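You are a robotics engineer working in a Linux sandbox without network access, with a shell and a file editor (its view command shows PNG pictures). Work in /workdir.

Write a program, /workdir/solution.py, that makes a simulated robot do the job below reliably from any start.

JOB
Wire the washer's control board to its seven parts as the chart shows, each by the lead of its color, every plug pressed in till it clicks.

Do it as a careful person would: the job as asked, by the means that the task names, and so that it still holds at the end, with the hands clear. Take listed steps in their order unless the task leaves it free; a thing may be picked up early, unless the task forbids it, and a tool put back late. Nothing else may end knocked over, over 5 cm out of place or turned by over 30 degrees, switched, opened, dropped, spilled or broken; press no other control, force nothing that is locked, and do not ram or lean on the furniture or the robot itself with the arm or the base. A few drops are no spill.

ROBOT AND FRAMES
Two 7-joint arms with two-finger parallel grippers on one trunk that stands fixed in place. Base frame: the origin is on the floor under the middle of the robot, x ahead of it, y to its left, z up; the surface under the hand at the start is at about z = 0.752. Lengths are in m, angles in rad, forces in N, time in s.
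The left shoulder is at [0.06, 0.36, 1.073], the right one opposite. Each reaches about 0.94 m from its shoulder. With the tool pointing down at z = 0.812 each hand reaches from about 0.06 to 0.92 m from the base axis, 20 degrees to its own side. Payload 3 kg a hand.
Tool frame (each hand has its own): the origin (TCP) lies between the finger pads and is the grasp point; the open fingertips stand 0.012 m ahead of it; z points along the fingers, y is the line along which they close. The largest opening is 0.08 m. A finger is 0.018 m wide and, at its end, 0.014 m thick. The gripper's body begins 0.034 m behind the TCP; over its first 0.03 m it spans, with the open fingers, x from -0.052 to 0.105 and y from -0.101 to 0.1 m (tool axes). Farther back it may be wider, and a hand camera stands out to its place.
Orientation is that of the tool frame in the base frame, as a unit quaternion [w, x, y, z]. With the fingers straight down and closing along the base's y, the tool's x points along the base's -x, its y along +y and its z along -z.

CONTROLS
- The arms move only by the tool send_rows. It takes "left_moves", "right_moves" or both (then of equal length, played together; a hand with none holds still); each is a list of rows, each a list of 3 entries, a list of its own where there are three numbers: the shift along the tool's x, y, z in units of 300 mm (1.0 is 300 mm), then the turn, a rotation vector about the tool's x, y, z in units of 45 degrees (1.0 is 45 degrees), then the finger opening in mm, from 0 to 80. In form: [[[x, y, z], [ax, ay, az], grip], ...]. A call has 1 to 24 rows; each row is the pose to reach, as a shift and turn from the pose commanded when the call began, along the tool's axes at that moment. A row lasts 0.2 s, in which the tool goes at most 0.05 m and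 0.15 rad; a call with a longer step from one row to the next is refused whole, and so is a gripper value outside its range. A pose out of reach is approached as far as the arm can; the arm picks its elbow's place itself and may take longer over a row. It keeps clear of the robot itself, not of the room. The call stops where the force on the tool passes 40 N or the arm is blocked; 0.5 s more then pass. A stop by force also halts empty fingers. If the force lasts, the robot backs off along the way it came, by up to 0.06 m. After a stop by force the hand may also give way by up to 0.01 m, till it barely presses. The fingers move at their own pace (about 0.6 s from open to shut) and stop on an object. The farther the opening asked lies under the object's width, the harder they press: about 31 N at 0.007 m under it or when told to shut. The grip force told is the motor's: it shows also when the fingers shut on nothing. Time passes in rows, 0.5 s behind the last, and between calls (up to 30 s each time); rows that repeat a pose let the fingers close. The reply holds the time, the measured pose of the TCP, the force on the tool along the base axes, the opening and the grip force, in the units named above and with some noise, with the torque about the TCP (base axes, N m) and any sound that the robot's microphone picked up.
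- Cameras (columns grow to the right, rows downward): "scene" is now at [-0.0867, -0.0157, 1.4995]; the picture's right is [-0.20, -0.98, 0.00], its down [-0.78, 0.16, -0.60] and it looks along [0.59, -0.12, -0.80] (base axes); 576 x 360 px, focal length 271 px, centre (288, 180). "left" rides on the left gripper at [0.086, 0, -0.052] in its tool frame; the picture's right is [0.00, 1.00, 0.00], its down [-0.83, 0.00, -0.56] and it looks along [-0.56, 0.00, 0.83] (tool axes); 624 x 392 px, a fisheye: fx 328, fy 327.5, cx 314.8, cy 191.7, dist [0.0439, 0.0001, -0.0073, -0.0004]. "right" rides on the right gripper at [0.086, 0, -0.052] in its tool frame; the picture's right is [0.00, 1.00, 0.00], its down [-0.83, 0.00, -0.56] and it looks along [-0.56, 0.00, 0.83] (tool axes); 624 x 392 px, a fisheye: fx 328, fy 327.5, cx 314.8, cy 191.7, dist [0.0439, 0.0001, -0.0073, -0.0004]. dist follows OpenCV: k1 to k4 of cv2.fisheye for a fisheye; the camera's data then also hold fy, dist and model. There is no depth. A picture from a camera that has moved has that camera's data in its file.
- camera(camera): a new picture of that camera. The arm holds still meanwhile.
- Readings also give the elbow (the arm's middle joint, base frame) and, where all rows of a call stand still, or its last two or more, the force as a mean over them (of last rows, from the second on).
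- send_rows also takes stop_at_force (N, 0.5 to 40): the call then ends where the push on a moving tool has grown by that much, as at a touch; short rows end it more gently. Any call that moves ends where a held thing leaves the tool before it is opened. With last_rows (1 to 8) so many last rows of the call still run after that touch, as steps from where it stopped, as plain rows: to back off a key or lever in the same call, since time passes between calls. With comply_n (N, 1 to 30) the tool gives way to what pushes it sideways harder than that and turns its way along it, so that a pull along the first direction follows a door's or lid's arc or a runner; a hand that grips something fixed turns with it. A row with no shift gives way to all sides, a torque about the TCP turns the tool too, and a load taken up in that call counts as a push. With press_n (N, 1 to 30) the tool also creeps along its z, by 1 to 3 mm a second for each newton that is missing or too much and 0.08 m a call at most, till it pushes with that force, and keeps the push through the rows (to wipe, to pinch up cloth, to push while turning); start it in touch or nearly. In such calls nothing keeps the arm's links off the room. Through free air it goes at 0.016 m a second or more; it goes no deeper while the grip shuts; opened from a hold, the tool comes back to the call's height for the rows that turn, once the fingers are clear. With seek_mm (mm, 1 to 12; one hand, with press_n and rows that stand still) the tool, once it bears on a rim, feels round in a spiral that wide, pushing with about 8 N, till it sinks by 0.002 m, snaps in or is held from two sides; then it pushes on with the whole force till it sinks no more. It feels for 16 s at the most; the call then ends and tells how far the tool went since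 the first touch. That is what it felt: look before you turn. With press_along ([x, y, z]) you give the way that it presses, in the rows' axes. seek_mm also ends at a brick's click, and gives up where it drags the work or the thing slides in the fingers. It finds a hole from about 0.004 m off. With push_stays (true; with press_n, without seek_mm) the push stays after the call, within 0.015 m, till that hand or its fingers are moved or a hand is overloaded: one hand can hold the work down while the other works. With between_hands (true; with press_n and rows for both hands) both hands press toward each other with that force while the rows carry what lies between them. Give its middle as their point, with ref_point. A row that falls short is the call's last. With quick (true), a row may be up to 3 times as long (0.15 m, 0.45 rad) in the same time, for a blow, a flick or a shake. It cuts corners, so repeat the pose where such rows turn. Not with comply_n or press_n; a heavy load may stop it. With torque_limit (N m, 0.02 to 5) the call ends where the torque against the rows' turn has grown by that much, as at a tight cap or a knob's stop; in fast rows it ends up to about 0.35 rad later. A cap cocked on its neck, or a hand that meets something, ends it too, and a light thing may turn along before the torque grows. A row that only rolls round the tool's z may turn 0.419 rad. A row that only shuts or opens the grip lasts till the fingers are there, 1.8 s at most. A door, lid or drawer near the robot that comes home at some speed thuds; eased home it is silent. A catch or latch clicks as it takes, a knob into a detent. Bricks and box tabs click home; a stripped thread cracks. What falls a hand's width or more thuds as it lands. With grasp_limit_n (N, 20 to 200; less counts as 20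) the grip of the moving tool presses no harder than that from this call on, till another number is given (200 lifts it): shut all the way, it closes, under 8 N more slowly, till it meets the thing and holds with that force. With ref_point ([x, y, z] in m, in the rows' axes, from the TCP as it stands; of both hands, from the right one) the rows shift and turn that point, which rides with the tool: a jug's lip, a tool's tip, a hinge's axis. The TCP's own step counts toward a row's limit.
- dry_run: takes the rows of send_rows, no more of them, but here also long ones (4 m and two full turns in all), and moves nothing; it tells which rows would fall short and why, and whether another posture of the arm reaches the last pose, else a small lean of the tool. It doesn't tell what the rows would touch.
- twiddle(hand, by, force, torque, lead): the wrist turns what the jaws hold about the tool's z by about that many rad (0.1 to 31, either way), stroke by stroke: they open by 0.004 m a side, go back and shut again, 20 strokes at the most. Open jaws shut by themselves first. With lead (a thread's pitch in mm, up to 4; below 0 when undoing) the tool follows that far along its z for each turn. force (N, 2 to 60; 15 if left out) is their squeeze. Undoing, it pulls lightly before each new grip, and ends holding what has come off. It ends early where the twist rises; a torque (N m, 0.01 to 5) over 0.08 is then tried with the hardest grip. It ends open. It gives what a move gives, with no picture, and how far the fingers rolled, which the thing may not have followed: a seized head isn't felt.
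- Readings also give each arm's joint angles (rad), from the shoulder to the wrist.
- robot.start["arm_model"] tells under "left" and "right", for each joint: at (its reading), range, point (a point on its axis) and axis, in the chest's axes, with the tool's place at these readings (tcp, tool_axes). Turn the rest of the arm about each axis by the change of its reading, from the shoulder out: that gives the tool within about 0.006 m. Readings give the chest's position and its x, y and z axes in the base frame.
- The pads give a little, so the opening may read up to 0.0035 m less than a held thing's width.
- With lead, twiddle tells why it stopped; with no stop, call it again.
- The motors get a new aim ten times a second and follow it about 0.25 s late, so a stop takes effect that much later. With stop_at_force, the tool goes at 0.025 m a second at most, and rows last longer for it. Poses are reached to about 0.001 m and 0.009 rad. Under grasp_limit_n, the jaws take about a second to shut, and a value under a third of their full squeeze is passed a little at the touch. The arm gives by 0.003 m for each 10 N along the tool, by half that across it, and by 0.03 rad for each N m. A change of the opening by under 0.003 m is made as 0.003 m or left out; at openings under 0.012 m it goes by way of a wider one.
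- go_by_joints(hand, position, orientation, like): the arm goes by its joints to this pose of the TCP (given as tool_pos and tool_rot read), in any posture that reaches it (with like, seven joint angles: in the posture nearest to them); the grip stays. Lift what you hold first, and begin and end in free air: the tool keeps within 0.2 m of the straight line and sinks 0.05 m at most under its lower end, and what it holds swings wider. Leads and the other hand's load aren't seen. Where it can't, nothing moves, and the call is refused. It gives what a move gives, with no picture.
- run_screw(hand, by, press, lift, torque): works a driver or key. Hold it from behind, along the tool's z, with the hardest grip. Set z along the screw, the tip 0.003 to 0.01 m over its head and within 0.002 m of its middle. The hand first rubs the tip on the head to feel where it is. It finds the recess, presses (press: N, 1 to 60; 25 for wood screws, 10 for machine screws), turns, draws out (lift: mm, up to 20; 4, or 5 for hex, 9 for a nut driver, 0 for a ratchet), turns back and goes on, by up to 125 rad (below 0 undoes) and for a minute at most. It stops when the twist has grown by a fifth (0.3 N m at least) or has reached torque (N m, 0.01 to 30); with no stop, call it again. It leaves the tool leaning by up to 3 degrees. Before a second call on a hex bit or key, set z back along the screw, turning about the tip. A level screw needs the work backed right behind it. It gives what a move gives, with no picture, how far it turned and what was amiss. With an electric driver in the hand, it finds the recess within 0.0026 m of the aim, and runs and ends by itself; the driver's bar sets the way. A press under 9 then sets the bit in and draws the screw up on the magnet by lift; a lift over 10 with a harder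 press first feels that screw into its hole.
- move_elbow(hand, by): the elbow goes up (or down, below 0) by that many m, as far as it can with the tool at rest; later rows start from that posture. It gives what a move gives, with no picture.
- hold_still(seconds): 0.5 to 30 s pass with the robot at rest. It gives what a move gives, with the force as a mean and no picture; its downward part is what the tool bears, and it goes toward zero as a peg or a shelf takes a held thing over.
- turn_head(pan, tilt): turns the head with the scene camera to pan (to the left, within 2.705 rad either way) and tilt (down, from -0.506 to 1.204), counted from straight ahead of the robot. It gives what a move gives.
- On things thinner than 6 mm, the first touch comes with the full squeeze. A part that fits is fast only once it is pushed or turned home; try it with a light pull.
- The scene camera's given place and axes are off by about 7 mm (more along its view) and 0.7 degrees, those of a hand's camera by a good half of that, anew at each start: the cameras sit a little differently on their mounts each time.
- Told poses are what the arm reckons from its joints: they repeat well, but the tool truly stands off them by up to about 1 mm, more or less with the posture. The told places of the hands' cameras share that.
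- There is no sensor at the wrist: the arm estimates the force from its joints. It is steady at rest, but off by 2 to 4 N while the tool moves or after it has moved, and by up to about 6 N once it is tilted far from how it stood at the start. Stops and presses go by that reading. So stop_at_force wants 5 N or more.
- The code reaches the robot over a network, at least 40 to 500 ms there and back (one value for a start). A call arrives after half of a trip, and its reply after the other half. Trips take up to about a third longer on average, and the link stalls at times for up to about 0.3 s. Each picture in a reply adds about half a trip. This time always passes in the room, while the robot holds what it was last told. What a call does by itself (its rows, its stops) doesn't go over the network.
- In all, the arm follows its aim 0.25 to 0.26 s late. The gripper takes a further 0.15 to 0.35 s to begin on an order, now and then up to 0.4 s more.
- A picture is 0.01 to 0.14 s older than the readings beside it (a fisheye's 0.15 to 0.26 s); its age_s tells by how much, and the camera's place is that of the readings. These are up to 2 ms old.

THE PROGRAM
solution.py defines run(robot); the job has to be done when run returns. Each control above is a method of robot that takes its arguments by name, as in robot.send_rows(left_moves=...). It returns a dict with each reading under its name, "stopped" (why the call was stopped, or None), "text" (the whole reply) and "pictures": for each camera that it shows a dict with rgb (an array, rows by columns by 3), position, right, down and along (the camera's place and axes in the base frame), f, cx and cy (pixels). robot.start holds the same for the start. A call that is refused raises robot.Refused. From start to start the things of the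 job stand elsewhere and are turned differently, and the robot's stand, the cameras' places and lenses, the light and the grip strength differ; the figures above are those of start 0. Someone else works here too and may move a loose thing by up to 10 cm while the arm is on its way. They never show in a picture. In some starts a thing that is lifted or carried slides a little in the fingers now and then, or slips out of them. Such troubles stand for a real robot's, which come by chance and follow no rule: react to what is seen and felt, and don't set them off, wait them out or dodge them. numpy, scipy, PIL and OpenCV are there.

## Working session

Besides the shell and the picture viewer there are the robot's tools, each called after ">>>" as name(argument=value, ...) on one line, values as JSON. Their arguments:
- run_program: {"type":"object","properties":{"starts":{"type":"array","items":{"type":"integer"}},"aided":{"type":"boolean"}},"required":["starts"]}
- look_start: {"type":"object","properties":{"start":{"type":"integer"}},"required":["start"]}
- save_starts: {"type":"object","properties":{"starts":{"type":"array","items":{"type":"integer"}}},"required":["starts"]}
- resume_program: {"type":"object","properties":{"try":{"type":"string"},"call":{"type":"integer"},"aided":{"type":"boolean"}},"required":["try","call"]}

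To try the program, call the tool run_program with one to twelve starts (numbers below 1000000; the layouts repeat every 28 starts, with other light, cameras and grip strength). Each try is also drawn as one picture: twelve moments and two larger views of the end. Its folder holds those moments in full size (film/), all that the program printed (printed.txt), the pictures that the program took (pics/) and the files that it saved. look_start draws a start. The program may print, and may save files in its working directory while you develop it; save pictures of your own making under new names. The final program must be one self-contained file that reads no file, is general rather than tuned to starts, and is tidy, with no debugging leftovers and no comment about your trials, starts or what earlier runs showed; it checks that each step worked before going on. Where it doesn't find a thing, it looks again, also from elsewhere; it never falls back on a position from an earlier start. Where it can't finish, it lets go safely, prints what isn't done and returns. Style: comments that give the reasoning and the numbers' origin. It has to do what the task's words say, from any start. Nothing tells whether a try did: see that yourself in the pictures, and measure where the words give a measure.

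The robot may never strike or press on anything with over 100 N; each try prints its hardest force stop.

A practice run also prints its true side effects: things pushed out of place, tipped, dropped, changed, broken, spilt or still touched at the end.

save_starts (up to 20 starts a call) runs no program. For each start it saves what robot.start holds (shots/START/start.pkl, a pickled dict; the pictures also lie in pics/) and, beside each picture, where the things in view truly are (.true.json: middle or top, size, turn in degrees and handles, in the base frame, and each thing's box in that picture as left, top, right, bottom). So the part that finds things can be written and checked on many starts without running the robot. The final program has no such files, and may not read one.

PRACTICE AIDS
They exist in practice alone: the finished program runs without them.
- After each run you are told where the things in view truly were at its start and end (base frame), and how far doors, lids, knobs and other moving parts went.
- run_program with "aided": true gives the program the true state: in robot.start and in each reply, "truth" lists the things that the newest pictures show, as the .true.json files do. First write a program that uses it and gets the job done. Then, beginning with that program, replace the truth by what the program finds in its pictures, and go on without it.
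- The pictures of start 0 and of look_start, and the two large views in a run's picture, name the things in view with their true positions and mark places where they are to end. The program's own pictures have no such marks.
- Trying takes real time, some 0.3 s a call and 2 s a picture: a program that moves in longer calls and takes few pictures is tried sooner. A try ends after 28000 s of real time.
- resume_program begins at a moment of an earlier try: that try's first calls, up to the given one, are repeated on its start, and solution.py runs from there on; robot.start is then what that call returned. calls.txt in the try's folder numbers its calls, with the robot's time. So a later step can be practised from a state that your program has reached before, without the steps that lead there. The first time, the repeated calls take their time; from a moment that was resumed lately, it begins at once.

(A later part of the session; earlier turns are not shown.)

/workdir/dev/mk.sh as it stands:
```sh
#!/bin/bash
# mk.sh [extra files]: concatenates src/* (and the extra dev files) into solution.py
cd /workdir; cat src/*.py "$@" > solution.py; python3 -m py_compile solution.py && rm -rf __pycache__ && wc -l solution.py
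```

```bash
cd /workdir && cat src/66_plug* src/68_order*
```

```text
    # ------------------------------------------------------------------------ plugging in

    def socket_of(self, hand, colour):
        """The part goes to the arm on its side, since the other may not reach it."""
        board, part = self.wiring[colour]
        return part if SIDE[hand] * (self.panel.sockets[part, 1] + 1e-6) > 0 else board

    def home(self, hand, socket):
        """The tool's pose with a straight plug seated. The cable leaves at the hand's back and keeps
        that bend, so the back is turned to the other row: then no cable falls over a socket."""
        poses = [hand_for(Pose(self.panel.sockets[socket], attitude(self.panel.yaw + yaw, 0)), in_hand(0)) for yaw in (0, 180)]
        return poses[socket >= 7 and self.clears_chart(poses[1])]

    def bring(self, hand, socket):
        """Carries a straight plug to over its socket."""
        rig, other, side = self.rig, OTHER[hand], SIDE[hand]
        home, now = self.home(hand, socket), rig.pose(hand)
        over, above = home.shifted(Z * 0.06), rig.arms[hand].within_reach(home.shifted(Z * 0.17))
        if apart(now, over)[0] < 0.06:
            return
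        if other in self.held:
            # The other hand follows 0.18 m aside: the cable is 0.28 m long, and the hands need 0.13 m.
            wait = Pose(self.panel.world([0.075, SOCKETS[socket, 1] - side * 0.18, 0.18]), attitude(side * 90, 25))
            beside = Pose([now.place[0], now.place[1] - side * 0.18, 1.02], wait.axes)
            rig.move(0.035, **{hand: [Pose(np.r_[now.place[:2], 1.1], now.axes), above, over],
                               other: [beside, wait.shifted(Z * 0.08), wait]})
        else:
            rig.park(other)
            # Down first, then round, with the cable hanging clear of the fingers.
            place = now.place + [0, -side * 0.03, -0.03]
            turning = [rig.arms[hand].within_reach(Pose(place, axes)) for axes in (attitude(side * 55, 0), home.axes)]
            rig.move(0.035, **{hand: turning + [above.shifted(Z * -0.05), over]})

    def press(self, hand, force, **options):
        """Presses down, and tells whether a plug clicked."""
        rows = {hand + "_moves": [[[0, 0, 0], [0, 0, 0], 0]] * 8}
        self.rig.call("send_rows", **rows, press_n=force, **options)
        return self.rig.heard("snap")

    def press_hard(self, hand):
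        """The arm bends aside under load and jams the nose, so here the hand gives way sideways."""
        clicked = self.press(hand, 30, comply_n=2)
        self.press(hand, 1, comply_n=2)
        return clicked

    def withdraw(self, hand):
        """Lets a seated plug go; the fingers open just enough to pass it, as its neighbours stand close."""
        self.release(hand, 26)
        now = self.rig.pose(hand)
        self.rig.move(0.02, **{hand: [now.shifted(Z * 0.05), self.rig.arms[hand].within_reach(now.shifted(Z * 0.14))]})

    def insert(self, hand, colour):
        rig, socket = self.rig, self.socket_of(hand, colour)
        home = self.home(hand, socket)
        self.bring(hand, socket)
        self.tries[socket] += 1
        rig.move(0.02, **{hand: [home.shifted(Z * (NOSE_LENGTH + 0.02))]})
        if self.tries[socket] % 2 == 0:
            # A cable may lie across the hole: the nose comes down 10 mm beside it and sweeps it off.
            aside = self.panel.axes @ [0.01 if socket >= 7 else -0.01, 0.01 if self.tries[socket] % 4 else -0.01, 0]
            rig.move(**{hand: [rig.pose(hand).shifted(aside)]})
            rig.feel(hand, home.shifted(aside + Z * (NOSE_LENGTH - 0.004)), 6)
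            mouth = Pose(np.r_[home.place[:2], rig.pose(hand).place[2] + 0.002], home.axes)
            rig.move(0.005, **{hand: [mouth.shifted(aside), mouth.shifted(-0.4 * aside), mouth]})
        # Push fits take up to 25 N. Where the nose is held up over the mouth, something lies there.
        clicked = rig.feel(hand, home, 6, enough=NOSE_LENGTH) < NOSE_LENGTH + 0.004 and self.press(hand, 27, seek_mm=4)
        if not clicked and rig.pose(hand).place[2] - home.place[2] < NOSE_LENGTH - 0.003:
            clicked = self.press_hard(hand)
        if not clicked:
            rig.play({hand: rig.pose(hand).shifted(Z * 0.03)}, 0.01)
            if self.tries[socket] % 2 == 0:
                self.straight.discard(hand)
            raise Trouble("the plug did not click")
        self.seated.add(socket)
        self.withdraw(hand)

    def grip_seated(self, hand, socket):
        """Grips the plug in a socket from above, and tells whether there was one."""
        rig, grasp = self.rig, self.home(hand, socket)
        rig.park(*HANDS)
        rig.grip[hand] = 28
        rig.move(**{hand: [rig.arms[hand].within_reach(grasp.shifted(Z * 0.2)), grasp.shifted(Z * 0.05)]})
        if rig.feel(hand, grasp, 10) > 0.004:
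            raise Trouble("something lies in the fingers' way")
        if self.shut_on_body(hand):
            return True
        self.withdraw(hand)
        return False

    def unplug(self, hand, colour):
        """Draws a lead out again whose other end got loose: hanging, that end can be caught."""
        rig, socket = self.rig, self.socket_of(hand, colour)
        if not self.grip_seated(hand, socket):
            self.inspect()
            raise Trouble("the seated plug was missed")
        popped, grasp = rig.popped, rig.pose(hand)
        rig.play({hand: grasp.shifted(Z * 0.025)}, 0.004)
        rig.popped = popped         # this one was meant
        if rig.pose(hand).place[2] - grasp.place[2] < NOSE_LENGTH:
            self.withdraw(hand)
            self.doubtful.add(socket)
            raise Trouble("the plug does not come out")
        self.held[hand] = in_hand(0)
        self.seated.discard(socket)
        rig.move(0.02, **{hand: [rig.arms[hand].within_reach(grasp.shifted(Z * 0.38))]})

    def inspect(self):
        """Looks whether the plugs that clicked are still in their sockets, and feels for those in
        doubt, pressing them once more."""
        rig, pictures = self.rig, []
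        if rig.popped:
            self.doubtful, rig.popped = set(self.seated), False
        for hand in HANDS:
            rig.park(OTHER[hand])
            rig.grip[hand] = 80
            pictures.append(rig.view(hand, self.panel.world([0.11, SIDE[hand] * 0.06, 0.05]), 0.3, self.panel.yaw, -15))
        for colour in COLOURS:
            for hand in HANDS:
                socket = self.socket_of(hand, colour)
                plug = Pose(self.panel.sockets[[socket]], [attitude(self.panel.yaw, 0)])
                # An empty socket scores up to 0.1, a plug with cables across it 0.3 or more.
                seen = max(outline_score([(p, likeness(p, colour))], plug, 0.003)[0] for p in pictures) > 0.22
                if socket in self.seated and (socket in self.doubtful or not seen):
                    self.doubtful.add(socket)
                    with suppress(Trouble):
                        if self.grip_seated(hand, socket):
                            self.press_hard(hand)
                            self.withdraw(hand)
                        else:
                            self.seated.discard(socket)
                        self.doubtful.discard(socket)
        rig.park(*HANDS)

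    # ------------------------------------------------------------------------ the order of work

    def advance(self, colour):
        """Does the next step on this lead, whatever became of the last; False when there is none."""
        rig = self.rig
        for hand in list(self.held):
            if rig.width(hand) < 0.006:         # the fingers have shut: the plug slipped out
                self.release(hand, 40)
        holders = list(self.held)
        seated = [hand for hand in HANDS if self.socket_of(hand, colour) in self.seated]
        if not holders:
            if len(seated) != 1:
                return False
            self.unplug(seated[0], colour)
            return True
        hand, side = holders[0], SIDE[holders[0]]
        if hand in self.straight and (seated or len(holders) == 2):
            self.insert(hand, colour)
        elif len(holders) == 2:
            self.let_hang(hand)
        elif seated:
            # 0.22 m over the seated plug, the cable is still slack and the hands clear the panel.
            _, v, height = SOCKETS[self.socket_of(seated[0], colour)]
            tip = self.panel.world([0.075, v - side * 0.03, height + 0.22])
            holder = Pose(tip + side * 0.03 * Y, attitude(side * 90, -38))
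            tip += rig.arms[hand].within_reach(holder).place - holder.place
            if rig.pose(hand).axes[1, 2] * side > -0.4:         # not yet facing the other hand
                rig.move(**{OTHER[hand]: [Pose(tip + [-0.02, -side * 0.25, 0.04], attitude(0, 0))]})
                rig.move(0.035, **{hand: [rig.arms[hand].within_reach(Pose(tip + [0, side * 0.06, -0.02], attitude(0, 0)))]})
            self.straighten(hand, colour, tip)
        elif hand in self.straight or self.held[hand] is None:
            self.catch(OTHER[hand], colour)
        else:
            self.straighten(hand, colour, self.high_place(hand))
        return True

    def step_back(self, colour):
        """Gives up one grip, so that the lead gets into a simpler state."""
        hand = next(iter(self.held))
        if len(self.held) == 2:
            self.let_hang(hand)
        elif self.seated & set(self.wiring[colour]):
            v = SOCKETS[list(self.wiring[colour]), 1].mean()
            self.rig.park(OTHER[hand])
            self.rig.play({hand: self.rig.arms[hand].within_reach(Pose(self.panel.world([0.075, v, 0.2]), attitude(0, 0)))})
            self.rig.feel(hand, self.rig.pose(hand).shifted(-0.11 * Z), 8)
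            self.release(hand, 40)
        else:
            self.lay_down(hand)

    def wire(self, colour):
        """Works on a lead till both its ends are seated or neither is held, and empties the hands."""
        troubles = 0
        for _ in range(40):         # a lead takes five steps if all goes well
            try:
                if troubles >= 5 and self.held:
                    troubles = 0
                    self.step_back(colour)
                elif self.must_stop() or not self.advance(colour):
                    break
            except Trouble:
                troubles += 1
                # Parking restores an arm's posture, but a hand that the cable ties has to stay.
                tied = len(self.held) == 2 or self.seated & set(self.wiring[colour])
                if troubles % 2 == 0:
                    self.rig.park(*[hand for hand in HANDS if not (tied and hand in self.held)])
        for _ in range(4):
            if self.held:
                with suppress(Trouble):
                    self.step_back(colour)
        for hand in list(self.held):
            self.release(hand, 40)
        self.rig.park(*HANDS)

    def must_stop(self):
        """After four times what the job takes, or where the room is narrower than reckoned."""
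        return self.rig.reading["time"] > 5000 or self.rig.bumps > 8

    def open_leads(self):
        return [colour for colour in COLOURS if not self.seated >= set(self.wiring[colour])]

    def loose_leads(self):
        return [colour for colour in COLOURS if not self.seated & set(self.wiring[colour])]

    def retrieve(self, colour, hands, anywhere):
        """Lets the hands try to fetch a lead that is still loose, till one has done it."""
        for hand in hands:
            for _ in range(3):
                try:
                    if colour not in self.loose_leads() or self.must_stop() or self.fetch(hand, colour, anywhere):
                        return
                    break
                except Trouble:
                    continue
                finally:
                    self.rig.park(hand)

    def wire_side(self, hand, u, v):
        """Wires the leads that this hand finds round (u, v)."""
        for _ in range(10):
            if not self.loose_leads() or self.must_stop():
                break
            plan = self.plan_grasp(hand, self.lying_near(hand, u, v))
            if not plan:
                break
            colour = plan[0]
            with suppress(Trouble):
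                self.pick(hand, *plan)
            if self.held:
                self.wire(colour)
                self.retrieve(colour, (hand, OTHER[hand]), anywhere=False)
            elif self.tries[colour] % 3 == 2:       # its plugs lie badly: laid out anew, they may lie better
                self.rig.park(hand)
                self.retrieve(colour, [hand], anywhere=True)
            self.rig.park(hand)
        self.rig.park(hand)

    def wire_all(self):
        """The leads lie to both sides of the panel; later rounds look from nearer and farther too."""
        for u, v in ((0.08, 0.33), (0.0, 0.2), (0.15, 0.45)) * 2:
            for hand in HANDS:
                self.wire_side(hand, u, SIDE[hand] * v)
            self.inspect()
            for colour in self.open_leads():
                self.wire(colour)
                self.retrieve(colour, self.random.permutation(HANDS).tolist(), anywhere=True)
            if self.must_stop() or not (self.open_leads() or self.doubtful):
                return


def run(robot):
    job = Job(robot)
    try:
        job.survey()
        job.wire_all()
    except Trouble as trouble:
        print("Stopped:", trouble)
    if job.wiring is None:
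        print("Not done: no lead is plugged in.")
    elif job.open_leads():
        print("Not done: these leads are not plugged in at both ends:", ", ".join(job.open_leads()))
    elif job.doubtful:
        print("Not sure that every plug still sits fast.")
    else:
        print("All seven leads are plugged in.")
```

```bash
cd /workdir && dev/mk.sh && cp -r src keep/src028 && cat dev/ends.py && df -h /workdir | tail -1
```

```text
1407 solution.py
# ends.py RUN: the last left-hand picture of each start
import sys,glob,cv2,numpy as np
ims=[]
for d in sorted(glob.glob(f'/workdir/runs/{sys.argv[1]}_start*')):
    im=cv2.imread(sorted(glob.glob(d+'/pics/*_right.png'),key=lambda f:(len(f),f))[-1])[::-1,::-1][70:370,20:520].copy()
    cv2.putText(im,d.split('start')[1],(3,16),0,.6,(255,0,255),2); ims.append(im)
while len(ims)%3: ims.append(np.zeros_like(ims[0]))
cv2.imwrite('/workdir/v/a.png',np.vstack([np.hstack(ims[i:i+3]) for i in range(0,len(ims),3)]))
/dev/vda        252G  3.3G   78G   5% /
```

>>> run_program(starts=[1010,1011,1012,1013,1014,1016,1017,1018,1019,1022,1026,1027])

```text
start 1010: the program ran to its end; ended at 1652 s after 894 calls; force stops 0; side effects: none; picture: runs/028_start1010/film.png
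truly, at the start (base frame, m): yellow lead middle [0.604, 0.376, 0.743]; yellow plug middle [0.573, 0.277, 0.748], turned -95.0 degrees; yellow plug middle [0.615, 0.273, 0.748], turned -93.0 degrees; red lead middle [0.602, -0.466, 0.744]; red plug middle [0.546, -0.378, 0.748], turned -28.0 degrees; red plug middle [0.585, -0.364, 0.748], turned -69.0 degrees; purple lead middle [0.376, -0.392, 0.743]; purple plug middle [0.4, -0.291, 0.748], turned -115.0 degrees; purple plug middle [0.438, -0.309, 0.748], turned -84.0 degrees; blue lead middle [0.445, 0.347, 0.744]; blue plug middle [0.396, 0.261, 0.748], turned -113.0 degrees; blue plug middle [0.433, 0.24, 0.748], turned -106.0 degrees; green lead middle [0.769, 0.325, 0.743]; green plug middle [0.721, 0.233, 0.748], turned -104.0 degrees; green plug middle [0.762, 0.221, 0.748], turned -108.0 degrees; orange lead middle [0.474, 0.338, 0.744]
truly, at the end (base frame, m): yellow lead middle [0.573, 0.108, 0.806]; yellow plug middle [0.505, 0.034, 0.784], turned 180.0 degrees; yellow plug middle [0.66, 0.136, 0.804], turned 0.0 degrees; red lead middle [0.564, 0.065, 0.828]; red plug middle [0.66, 0.074, 0.804], turned -180.0 degrees; red plug middle [0.505, -0.008, 0.784], turned 0.0 degrees; purple lead middle [0.596, 0.08, 0.84]; purple plug middle [0.66, 0.012, 0.804], turned -179.0 degrees; purple plug middle [0.505, 0.076, 0.784], turned 0.0 degrees; blue lead middle [0.595, -0.111, 0.831]; blue plug middle [0.66, -0.05, 0.804], turned 0.0 degrees; blue plug middle [0.505, -0.092, 0.784], turned 180.0 degrees; green lead middle [0.576, -0.113, 0.801]; green plug middle [0.505, -0.176, 0.784], turned -180.0 degrees; green plug middle [0.66, -0.112, 0.804], turned -1.0 degrees; orange lead middle [0.563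, -0.135, 0.823]
All seven leads are plugged in.

start 1011: the program ran to its end; ended at 1559 s after 880 calls; force stops 0; side effects: none; picture: runs/028_start1011/film.png
truly, at the start (base frame, m): yellow lead middle [0.501, 0.349, 0.744]; yellow plug middle [0.483, 0.244, 0.748], turned 166.0 degrees; yellow plug middle [0.52, 0.25, 0.748], turned -120.0 degrees; red lead middle [0.466, -0.429, 0.743]; red plug middle [0.424, -0.334, 0.748], turned -80.0 degrees; red plug middle [0.465, -0.325, 0.748], turned -81.0 degrees; purple lead middle [0.336, -0.434, 0.743]; purple plug middle [0.331, -0.331, 0.748], turned -99.0 degrees; purple plug middle [0.372, -0.337, 0.748], turned -96.0 degrees; blue lead middle [0.281, 0.331, 0.743]; blue plug middle [0.293, 0.228, 0.748], turned -80.0 degrees; blue plug middle [0.333, 0.241, 0.748], turned -73.0 degrees; green lead middle [0.556, 0.341, 0.744]; green plug middle [0.571, 0.238, 0.748], turned -56.0 degrees; green plug middle [0.61, 0.253, 0.748], turned -30.0 degrees; orange lead middle [0.435, 0.347, 0.743]
truly, at the end (base frame, m): yellow lead middle [0.5, 0.057, 0.811]; yellow plug middle [0.56, 0.136, 0.804], turned 1.0 degrees; yellow plug middle [0.405, 0.034, 0.784], turned 180.0 degrees; red lead middle [0.499, 0.007, 0.803]; red plug middle [0.405, -0.008, 0.784], turned 0.0 degrees; red plug middle [0.56, 0.074, 0.804], turned -180.0 degrees; purple lead middle [0.497, 0.082, 0.831]; purple plug middle [0.56, 0.012, 0.804], turned 179.0 degrees; purple plug middle [0.405, 0.076, 0.784], turned 0.0 degrees; blue lead middle [0.49, -0.107, 0.808]; blue plug middle [0.56, -0.05, 0.804], turned 0.0 degrees; blue plug middle [0.405, -0.092, 0.784], turned 179.0 degrees; green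 lead middle [0.478, -0.112, 0.805]; green plug middle [0.405, -0.176, 0.784], turned -180.0 degrees; green plug middle [0.56, -0.112, 0.804], turned 0.0 degrees; orange lead middle [0.502, -0.09, 0.81]
All seven leads are plugged in.

start 1012: the program ran to its end; ended at 1452 s after 803 calls; force stops 0; side effects: none; picture: runs/028_start1012/film.png
truly, at the start (base frame, m): yellow lead middle [0.461, 0.43, 0.743]; yellow plug middle [0.442, 0.328, 0.748], turned -88.0 degrees; yellow plug middle [0.484, 0.329, 0.748], turned -86.0 degrees; red lead middle [0.39, -0.33, 0.743]; red plug middle [0.386, -0.226, 0.748], turned -101.0 degrees; red plug middle [0.427, -0.232, 0.748], turned -103.0 degrees; purple lead middle [0.309, -0.33, 0.743]; purple plug middle [0.295, -0.228, 0.748], turned -94.0 degrees; purple plug middle [0.337, -0.23, 0.748], turned -91.0 degrees; blue lead middle [0.324, 0.434, 0.744]; blue plug middle [0.265, 0.35, 0.748], turned -146.0 degrees; blue plug middle [0.303, 0.332, 0.748], turned -129.0 degrees; green lead middle [0.58, 0.415, 0.743]; green plug middle [0.532, 0.323, 0.748], turned -104.0 degrees; green plug middle [0.573, 0.311, 0.748], turned -108.0 degrees; orange lead middle [0.367, 0.438, 0.744]
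truly, at the end (base frame, m): yellow lead middle [0.416, 0.213, 0.815]; yellow plug middle [0.355, 0.134, 0.784], turned -180.0 degrees; yellow plug middle [0.51, 0.236, 0.804], turned 0.0 degrees; red lead middle [0.453, 0.105, 0.82]; red plug middle [0.355, 0.092, 0.784], turned 0.0 degrees; red plug middle [0.51, 0.174, 0.804], turned 180.0 degrees; purple lead middle [0.447, 0.181, 0.828]; purple plug middle [0.51, 0.112, 0.804], turned 180.0 degrees; purple plug middle [0.355, 0.176, 0.784], turned 0.0 degrees; blue lead middle [0.424, 0.058, 0.806]; blue plug middle [0.355, 0.008, 0.784], turned 180.0 degrees; blue plug middle [0.51, 0.05, 0.804], turned -1.0 degrees; green lead middle [0.426, -0.012, 0.803]; green plug middle [0.355, -0.076, 0.784], turned 180.0 degrees; green plug middle [0.51, -0.012, 0.804], turned 1.0 degrees; orange lead middle [0.414, -0.034, 0.824]
All seven leads are plugged in.

start 1013: the program ran to its end; ended at 1383 s after 832 calls; force stops 0; side effects: none; picture: runs/028_start1013/film.png
truly, at the start (base frame, m): yellow lead middle [0.602, 0.398, 0.743]; yellow plug middle [0.537, 0.317, 0.748], turned -117.0 degrees; yellow plug middle [0.574, 0.298, 0.748], turned -115.0 degrees; red lead middle [0.461, -0.37, 0.743]; red plug middle [0.489, -0.27, 0.748], turned -120.0 degrees; red plug middle [0.526, -0.289, 0.748], turned -121.0 degrees; purple lead middle [0.358, -0.408, 0.743]; purple plug middle [0.36, -0.304, 0.748], turned -103.0 degrees; purple plug middle [0.401, -0.313, 0.748], turned -100.0 degrees; blue lead middle [0.391, 0.365, 0.743]; blue plug middle [0.371, 0.263, 0.748], turned -92.0 degrees; blue plug middle [0.413, 0.263, 0.748], turned -89.0 degrees; green lead middle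 [0.72, 0.33, 0.743]; green plug middle [0.722, 0.226, 0.748], turned -76.0 degrees; green plug middle [0.762, 0.236, 0.748], turned -80.0 degrees; orange lead middle [0.467, 0.377, 0.743]
truly, at the end (base frame, m): yellow lead middle [0.55, 0.106, 0.812]; yellow plug middle [0.61, 0.186, 0.804], turned 0.0 degrees; yellow plug middle [0.455, 0.084, 0.784], turned -180.0 degrees; red lead middle [0.551, 0.059, 0.825]; red plug middle [0.455, 0.042, 0.784], turned 0.0 degrees; red plug middle [0.61, 0.124, 0.804], turned -180.0 degrees; purple lead middle [0.546, 0.131, 0.83]; purple plug middle [0.61, 0.062, 0.804], turned -180.0 degrees; purple plug middle [0.455, 0.126, 0.784], turned 0.0 degrees; blue lead middle [0.53, 0.007, 0.8]; blue plug middle [0.455, -0.042, 0.784], turned -179.0 degrees; blue plug middle [0.61, 0.0, 0.804], turned 0.0 degrees; green lead middle [0.547, -0.132, 0.83]; green plug middle [0.61, -0.062, 0.804], turned 0.0 degrees; green plug middle [0.455, -0.126, 0.784], turned 180.0 degrees; orange lead middle [0.546, -0.046, 0.802]
All seven leads are plugged in.

start 1014: the program ran to its end; ended at 1613 s after 894 calls; force stops 0; side effects: none; picture: runs/028_start1014/film.png
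truly, at the start (base frame, m): yellow lead middle [0.567, 0.379, 0.743]; yellow plug middle [0.535, 0.28, 0.748], turned -96.0 degrees; yellow plug middle [0.577, 0.276, 0.748], turned -94.0 degrees; red lead middle [0.506, -0.414, 0.743]; red plug middle [0.487, -0.312, 0.748], turned -94.0 degrees; red plug middle [0.529, -0.313, 0.748], turned -95.0 degrees; purple lead middle [0.362, -0.315, 0.743]; purple plug middle [0.341, -0.213, 0.748], turned -90.0 degrees; purple plug middle [0.383, -0.213, 0.748], turned -87.0 degrees; blue lead middle [0.365, 0.4, 0.743]; blue plug middle [0.359, 0.296, 0.748], turned -84.0 degrees; blue plug middle [0.401, 0.302, 0.748], turned -81.0 degrees; green lead middle [0.737, 0.364, 0.743]; green plug middle [0.711, 0.264, 0.748], turned -92.0 degrees; green plug middle [0.753, 0.262, 0.748], turned -96.0 degrees; orange lead middle [0.48, 0.393, 0.743]
truly, at the end (base frame, m): yellow lead middle [0.517, 0.162, 0.813]; yellow plug middle [0.455, 0.084, 0.784], turned -180.0 degrees; yellow plug middle [0.61, 0.186, 0.804], turned 0.0 degrees; red lead middle [0.544, 0.06, 0.798]; red plug middle [0.455, 0.042, 0.784], turned 0.0 degrees; red plug middle [0.61, 0.124, 0.804], turned -180.0 degrees; purple lead middle [0.525, 0.059, 0.815]; purple plug middle [0.455, 0.126, 0.784], turned 0.0 degrees; purple plug middle [0.61, 0.062, 0.804], turned 180.0 degrees; blue lead middle [0.545, -0.061, 0.819]; blue plug middle [0.61, 0.0, 0.804], turned 1.0 degrees; blue plug middle [0.455, -0.042, 0.784], turned -180.0 degrees; green lead middle [0.525, -0.057, 0.817]; green plug middle [0.455, -0.126, 0.784], turned -179.0 degrees; green plug middle [0.61, -0.062, 0.804], turned 0.0 degrees; orange lead middle [0.552, -0.04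, 0.809]
All seven leads are plugged in.

start 1016: the program ran to its end; ended at 1235 s after 730 calls; force stops 0; side effects: none; picture: runs/028_start1016/film.png
truly, at the start (base frame, m): yellow lead middle [0.61, 0.352, 0.743]; yellow plug middle [0.635, 0.251, 0.748], turned -64.0 degrees; yellow plug middle [0.672, 0.269, 0.748], turned -62.0 degrees; red lead middle [0.634, -0.455, 0.743]; red plug middle [0.597, -0.358, 0.748], turned -83.0 degrees; red plug middle [0.638, -0.351, 0.748], turned -84.0 degrees; purple lead middle [0.561, -0.455, 0.743]; purple plug middle [0.504, -0.368, 0.748], turned -69.0 degrees; purple plug middle [0.543, -0.352, 0.748], turned -65.0 degrees; blue lead middle [0.458, 0.268, 0.743]; blue plug middle [0.441, 0.165, 0.748], turned -91.0 degrees; blue plug middle [0.483, 0.167, 0.748], turned -87.0 degrees; green lead middle [0.83, 0.319, 0.743]; green plug middle [0.768, 0.236, 0.748], turned -113.0 degrees; green plug middle [0.807, 0.218, 0.748], turned -117.0 degrees; orange lead middle [0.515, 0.318, 0.743]
truly, at the end (base frame, m): yellow lead middle [0.652, 0.056, 0.81]; yellow plug middle [0.71, 0.136, 0.804], turned 0.0 degrees; yellow plug middle [0.555, 0.034, 0.784], turned -180.0 degrees; red lead middle [0.616, 0.065, 0.826]; red plug middle [0.71, 0.074, 0.804], turned 180.0 degrees; red plug middle [0.555, -0.008, 0.784], turned 0.0 degrees; purple lead middle [0.646, 0.081, 0.838]; purple plug middle [0.71, 0.012, 0.804], turned 180.0 degrees; purple plug middle [0.555, 0.076, 0.784], turned 0.0 degrees; blue lead middle [0.629, -0.039, 0.803]; blue plug middle [0.555, -0.092, 0.784], turned -180.0 degrees; blue plug middle [0.71, -0.05, 0.804], turned 0.0 degrees; green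 lead middle [0.63, -0.119, 0.799]; green plug middle [0.555, -0.176, 0.784], turned -180.0 degrees; green plug middle [0.71, -0.112, 0.804], turned 0.0 degrees; orange lead middle [0.615, -0.135, 0.815]
All seven leads are plugged in.

start 1017: the program ran to its end; ended at 1348 s after 803 calls; force stops 0; side effects: none; picture: runs/028_start1017/film.png
truly, at the start (base frame, m): yellow lead middle [0.642, 0.315, 0.743]; yellow plug middle [0.595, 0.222, 0.748], turned -105.0 degrees; yellow plug middle [0.635, 0.211, 0.748], turned -103.0 degrees; red lead middle [0.569, -0.49, 0.743]; red plug middle [0.56, -0.386, 0.748], turned -99.0 degrees; red plug middle [0.602, -0.391, 0.748], turned -100.0 degrees; purple lead middle [0.459, -0.424, 0.743]; purple plug middle [0.399, -0.339, 0.748], turned -66.0 degrees; purple plug middle [0.437, -0.322, 0.748], turned -63.0 degrees; blue lead middle [0.391, 0.287, 0.743]; blue plug middle [0.399, 0.184, 0.748], turned -77.0 degrees; blue plug middle [0.439, 0.195, 0.748], turned -74.0 degrees; green lead middle [0.721, 0.315, 0.743]; green plug middle [0.699, 0.214, 0.748], turned -89.0 degrees; green plug middle [0.741, 0.213, 0.748], turned -93.0 degrees; orange lead middle [0.507, 0.319, 0.743]
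truly, at the end (base frame, m): yellow lead middle [0.599, 0.007, 0.81]; yellow plug middle [0.66, 0.086, 0.804], turned 1.0 degrees; yellow plug middle [0.505, -0.016, 0.784], turned 180.0 degrees; red lead middle [0.566, 0.016, 0.823]; red plug middle [0.66, 0.024, 0.804], turned 180.0 degrees; red plug middle [0.505, -0.058, 0.784], turned 0.0 degrees; purple lead middle [0.594, 0.035, 0.832]; purple plug middle [0.66, -0.038, 0.804], turned -180.0 degrees; purple plug middle [0.505, 0.026, 0.784], turned 0.0 degrees; blue lead middle [0.596, -0.161, 0.824]; blue plug middle [0.66, -0.1, 0.804], turned 0.0 degrees; blue plug middle [0.505, -0.142, 0.784], turned 180.0 degrees; green lead middle [0.578, -0.176, 0.805]; green plug middle [0.505, -0.226, 0.784], turned 180.0 degrees; green plug middle [0.66, -0.162, 0.804], turned 0.0 degrees; orange lead middle [0.564, -0.186, 0.817]
All seven leads are plugged in.

start 1018: the program ran to its end; ended at 1398 s after 812 calls; force stops 0; side effects: none; picture: runs/028_start1018/film.png
truly, at the start (base frame, m): yellow lead middle [0.54, 0.411, 0.743]; yellow plug middle [0.482, 0.325, 0.748], turned -112.0 degrees; yellow plug middle [0.52, 0.309, 0.748], turned -110.0 degrees; red lead middle [0.445, -0.374, 0.744]; red plug middle [0.446, -0.269, 0.748], turned 146.0 degrees; red plug middle [0.486, -0.28, 0.748], turned -145.0 degrees; purple lead middle [0.428, -0.411, 0.744]; purple plug middle [0.359, -0.332, 0.748], turned -27.0 degrees; purple plug middle [0.397, -0.313, 0.748], turned -36.0 degrees; blue lead middle [0.351, 0.321, 0.743]; blue plug middle [0.296, 0.232, 0.748], turned -113.0 degrees; blue plug middle [0.336, 0.218, 0.748], turned -106.0 degrees; green lead middle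 [0.656, 0.38, 0.743]; green plug middle [0.609, 0.287, 0.748], turned -104.0 degrees; green plug middle [0.65, 0.276, 0.748], turned -108.0 degrees; orange lead middle [0.392, 0.386, 0.744]
truly, at the end (base frame, m): yellow lead middle [0.5, 0.108, 0.807]; yellow plug middle [0.56, 0.186, 0.804], turned 1.0 degrees; yellow plug middle [0.405, 0.084, 0.784], turned -180.0 degrees; red lead middle [0.499, 0.055, 0.809]; red plug middle [0.405, 0.042, 0.784], turned 0.0 degrees; red plug middle [0.56, 0.124, 0.804], turned 180.0 degrees; purple lead middle [0.497, 0.132, 0.825]; purple plug middle [0.56, 0.062, 0.804], turned 179.0 degrees; purple plug middle [0.405, 0.126, 0.784], turned 1.0 degrees; blue lead middle [0.491, -0.058, 0.81]; blue plug middle [0.56, 0.0, 0.804], turned 1.0 degrees; blue plug middle [0.405, -0.042, 0.784], turned -179.0 degrees; green lead middle [0.479, -0.075, 0.803]; green plug middle [0.405, -0.126, 0.784], turned -180.0 degrees; green plug middle [0.56, -0.062, 0.804], turned 0.0 degrees; orange lead middle [0.462, -0.085, 0.819]
All seven leads are plugged in.

start 1019: the program ran to its end; ended at 1478 s after 876 calls; force stops 0; side effects: none; picture: runs/028_start1019/film.png
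truly, at the start (base frame, m): yellow lead middle [0.659, 0.273, 0.743]; yellow plug middle [0.652, 0.17, 0.748], turned -81.0 degrees; yellow plug middle [0.694, 0.176, 0.748], turned -79.0 degrees; red lead middle [0.687, -0.462, 0.744]; red plug middle [0.609, -0.39, 0.748], turned -115.0 degrees; red plug middle [0.646, -0.368, 0.748], turned -140.0 degrees; purple lead middle [0.467, -0.406, 0.743]; purple plug middle [0.439, -0.306, 0.748], turned -86.0 degrees; purple plug middle [0.481, -0.303, 0.748], turned -83.0 degrees; blue lead middle [0.487, 0.326, 0.743]; blue plug middle [0.48, 0.222, 0.748], turned -84.0 degrees; blue plug middle [0.522, 0.228, 0.748], turned -81.0 degrees; green lead middle [0.749, 0.272, 0.743]; green plug middle [0.728, 0.17, 0.748], turned -88.0 degrees; green plug middle [0.77, 0.17, 0.748], turned -93.0 degrees; orange lead middle [0.468, 0.194, 0.743]
truly, at the end (base frame, m): yellow lead middle [0.615, 0.064, 0.817]; yellow plug middle [0.555, -0.016, 0.784], turned -180.0 degrees; yellow plug middle [0.71, 0.086, 0.804], turned 0.0 degrees; red lead middle [0.647, -0.045, 0.8]; red plug middle [0.555, -0.058, 0.784], turned 0.0 degrees; red plug middle [0.71, 0.024, 0.804], turned -180.0 degrees; purple lead middle [0.646, 0.029, 0.809]; purple plug middle [0.71, -0.038, 0.804], turned 180.0 degrees; purple plug middle [0.555, 0.026, 0.784], turned 0.0 degrees; blue lead middle [0.645, -0.159, 0.812]; blue plug middle [0.71, -0.1, 0.804], turned 0.0 degrees; blue plug middle [0.555, -0.142, 0.784], turned 180.0 degrees; green lead middle [0.647, -0.232, 0.824]; green plug middle [0.71, -0.162, 0.804], turned 0.0 degrees; green plug middle [0.555, -0.226, 0.784], turned 180.0 degrees; orange lead middle [0.653, -0.136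, 0.833]
All seven leads are plugged in.

start 1022: the program ran to its end; ended at 1484 s after 830 calls; force stops 0; side effects: none; picture: runs/028_start1022/film.png
truly, at the start (base frame, m): yellow lead middle [0.531, 0.287, 0.743]; yellow plug middle [0.498, 0.193, 0.748], turned -107.0 degrees; yellow plug middle [0.538, 0.181, 0.748], turned -157.0 degrees; red lead middle [0.452, -0.521, 0.746]; red plug middle [0.406, -0.427, 0.748], turned -81.0 degrees; red plug middle [0.474, -0.414, 0.748], turned -88.0 degrees; purple lead middle [0.399, -0.508, 0.743]; purple plug middle [0.345, -0.419, 0.748], turned -68.0 degrees; purple plug middle [0.385, -0.405, 0.748], turned -19.0 degrees; blue lead middle [0.31, 0.304, 0.743]; blue plug middle [0.304, 0.2, 0.748], turned -84.0 degrees; blue plug middle [0.346, 0.206, 0.748], turned -81.0 degrees; green lead middle [0.615, 0.325, 0.743]; green plug middle [0.557, 0.24, 0.748], turned -68.0 degrees; green plug middle [0.595, 0.223, 0.748], turned -116.0 degrees; orange lead middle [0.409, 0.267, 0.743]
truly, at the end (base frame, m): yellow lead middle [0.465, 0.062, 0.83]; yellow plug middle [0.405, -0.016, 0.784], turned -180.0 degrees; yellow plug middle [0.56, 0.086, 0.804], turned 0.0 degrees; red lead middle [0.464, 0.014, 0.835]; red plug middle [0.56, 0.024, 0.804], turned 179.0 degrees; red plug middle [0.405, -0.058, 0.784], turned 0.0 degrees; purple lead middle [0.469, -0.042, 0.822]; purple plug middle [0.405, 0.026, 0.784], turned 0.0 degrees; purple plug middle [0.56, -0.038, 0.804], turned -180.0 degrees; blue lead middle [0.494, -0.159, 0.824]; blue plug middle [0.56, -0.1, 0.804], turned 0.0 degrees; blue plug middle [0.405, -0.142, 0.784], turned 180.0 degrees; green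 lead middle [0.477, -0.175, 0.806]; green plug middle [0.405, -0.226, 0.784], turned -180.0 degrees; green plug middle [0.56, -0.162, 0.804], turned -1.0 degrees; orange lead middle [0.465, -0.185, 0.819]
All seven leads are plugged in.

start 1026: the program ran to its end; ended at 1660 s after 871 calls; force stops 0; side effects: none; picture: runs/028_start1026/film.png
truly, at the start (base frame, m): yellow lead middle [0.553, 0.286, 0.743]; yellow plug middle [0.529, 0.185, 0.748], turned -91.0 degrees; yellow plug middle [0.571, 0.184, 0.748], turned -89.0 degrees; red lead middle [0.45, -0.468, 0.743]; red plug middle [0.469, -0.366, 0.748], turned -114.0 degrees; red plug middle [0.508, -0.382, 0.748], turned -116.0 degrees; purple lead middle [0.36, -0.49, 0.743]; purple plug middle [0.363, -0.387, 0.748], turned -103.0 degrees; purple plug middle [0.404, -0.396, 0.748], turned -100.0 degrees; blue lead middle [0.414, 0.275, 0.743]; blue plug middle [0.373, 0.18, 0.748], turned -104.0 degrees; blue plug middle [0.414, 0.171, 0.748], turned -101.0 degrees; green lead middle [0.703, 0.271, 0.743]; green plug middle [0.678, 0.17, 0.748], turned -90.0 degrees; green plug middle [0.72, 0.168, 0.748], turned -95.0 degrees; orange lead middle [0.473, 0.272, 0.743]
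truly, at the end (base frame, m): yellow lead middle [0.515, 0.064, 0.816]; yellow plug middle [0.455, -0.016, 0.784], turned -180.0 degrees; yellow plug middle [0.61, 0.086, 0.804], turned 0.0 degrees; red lead middle [0.514, 0.015, 0.832]; red plug middle [0.61, 0.024, 0.804], turned 180.0 degrees; red plug middle [0.455, -0.058, 0.784], turned 0.0 degrees; purple lead middle [0.52, -0.041, 0.822]; purple plug middle [0.455, 0.026, 0.784], turned 0.0 degrees; purple plug middle [0.61, -0.038, 0.804], turned -180.0 degrees; blue lead middle [0.544, -0.16, 0.823]; blue plug middle [0.61, -0.1, 0.804], turned 0.0 degrees; blue plug middle [0.455, -0.142, 0.784], turned -180.0 degrees; green lead middle [0.527, -0.176, 0.807]; green plug middle [0.455, -0.226, 0.784], turned 180.0 degrees; green plug middle [0.61, -0.162, 0.804], turned 0.0 degrees; orange lead middle [0.514, -0.186, 0.82]
All seven leads are plugged in.

start 1027: the program ran to its end; ended at 1646 s after 820 calls; force stops 0; side effects: none; picture: runs/028_start1027/film.png
truly, at the start (base frame, m): yellow lead middle [0.57, 0.269, 0.743]; yellow plug middle [0.582, 0.166, 0.748], turned -71.0 degrees; yellow plug middle [0.622, 0.18, 0.748], turned -69.0 degrees; red lead middle [0.523, -0.481, 0.743]; red plug middle [0.527, -0.377, 0.748], turned -106.0 degrees; red plug middle [0.568, -0.387, 0.748], turned -107.0 degrees; purple lead middle [0.412, -0.441, 0.743]; purple plug middle [0.394, -0.338, 0.748], turned -91.0 degrees; purple plug middle [0.436, -0.339, 0.748], turned -88.0 degrees; blue lead middle [0.43, 0.315, 0.743]; blue plug middle [0.426, 0.211, 0.748], turned -83.0 degrees; blue plug middle [0.467, 0.218, 0.748], turned -58.0 degrees; green lead middle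 [0.719, 0.278, 0.743]; green plug middle [0.682, 0.181, 0.748], turned -98.0 degrees; green plug middle [0.723, 0.174, 0.748], turned -102.0 degrees; orange lead middle [0.478, 0.264, 0.745]
truly, at the end (base frame, m): yellow lead middle [0.562, 0.052, 0.837]; yellow plug middle [0.505, -0.016, 0.784], turned -180.0 degrees; yellow plug middle [0.66, 0.086, 0.804], turned 0.0 degrees; red lead middle [0.599, -0.044, 0.804]; red plug middle [0.505, -0.058, 0.784], turned 0.0 degrees; red plug middle [0.66, 0.024, 0.804], turned -180.0 degrees; purple lead middle [0.57, -0.042, 0.823]; purple plug middle [0.505, 0.026, 0.784], turned 0.0 degrees; purple plug middle [0.66, -0.038, 0.804], turned -180.0 degrees; blue lead middle [0.594, -0.16, 0.821]; blue plug middle [0.66, -0.1, 0.804], turned 0.0 degrees; blue plug middle [0.505, -0.142, 0.784], turned -180.0 degrees; green lead middle [0.576, -0.163, 0.802]; green plug middle [0.505, -0.226, 0.784], turned -180.0 degrees; green plug middle [0.66, -0.162, 0.804], turned 0.0 degrees; orange lead middle [0.573, -0.188, 0.807]
All seven leads are plugged in.
```

```bash
cd /workdir && cp solution.py keep/solution028.py && python3 dev/ends.py 028 && ls runs/028_start1010 && head -5 runs/028_start1010/calls.txt | cut -c1-300
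```

```text
calls.txt
film
film.png
pics
printed.txt
solution.py
1 1.0 s go_by_joints
2 2.2 s go_by_joints
3 3.4 s send_rows
4 5.3 s send_rows
5 7.3 s send_rows
```

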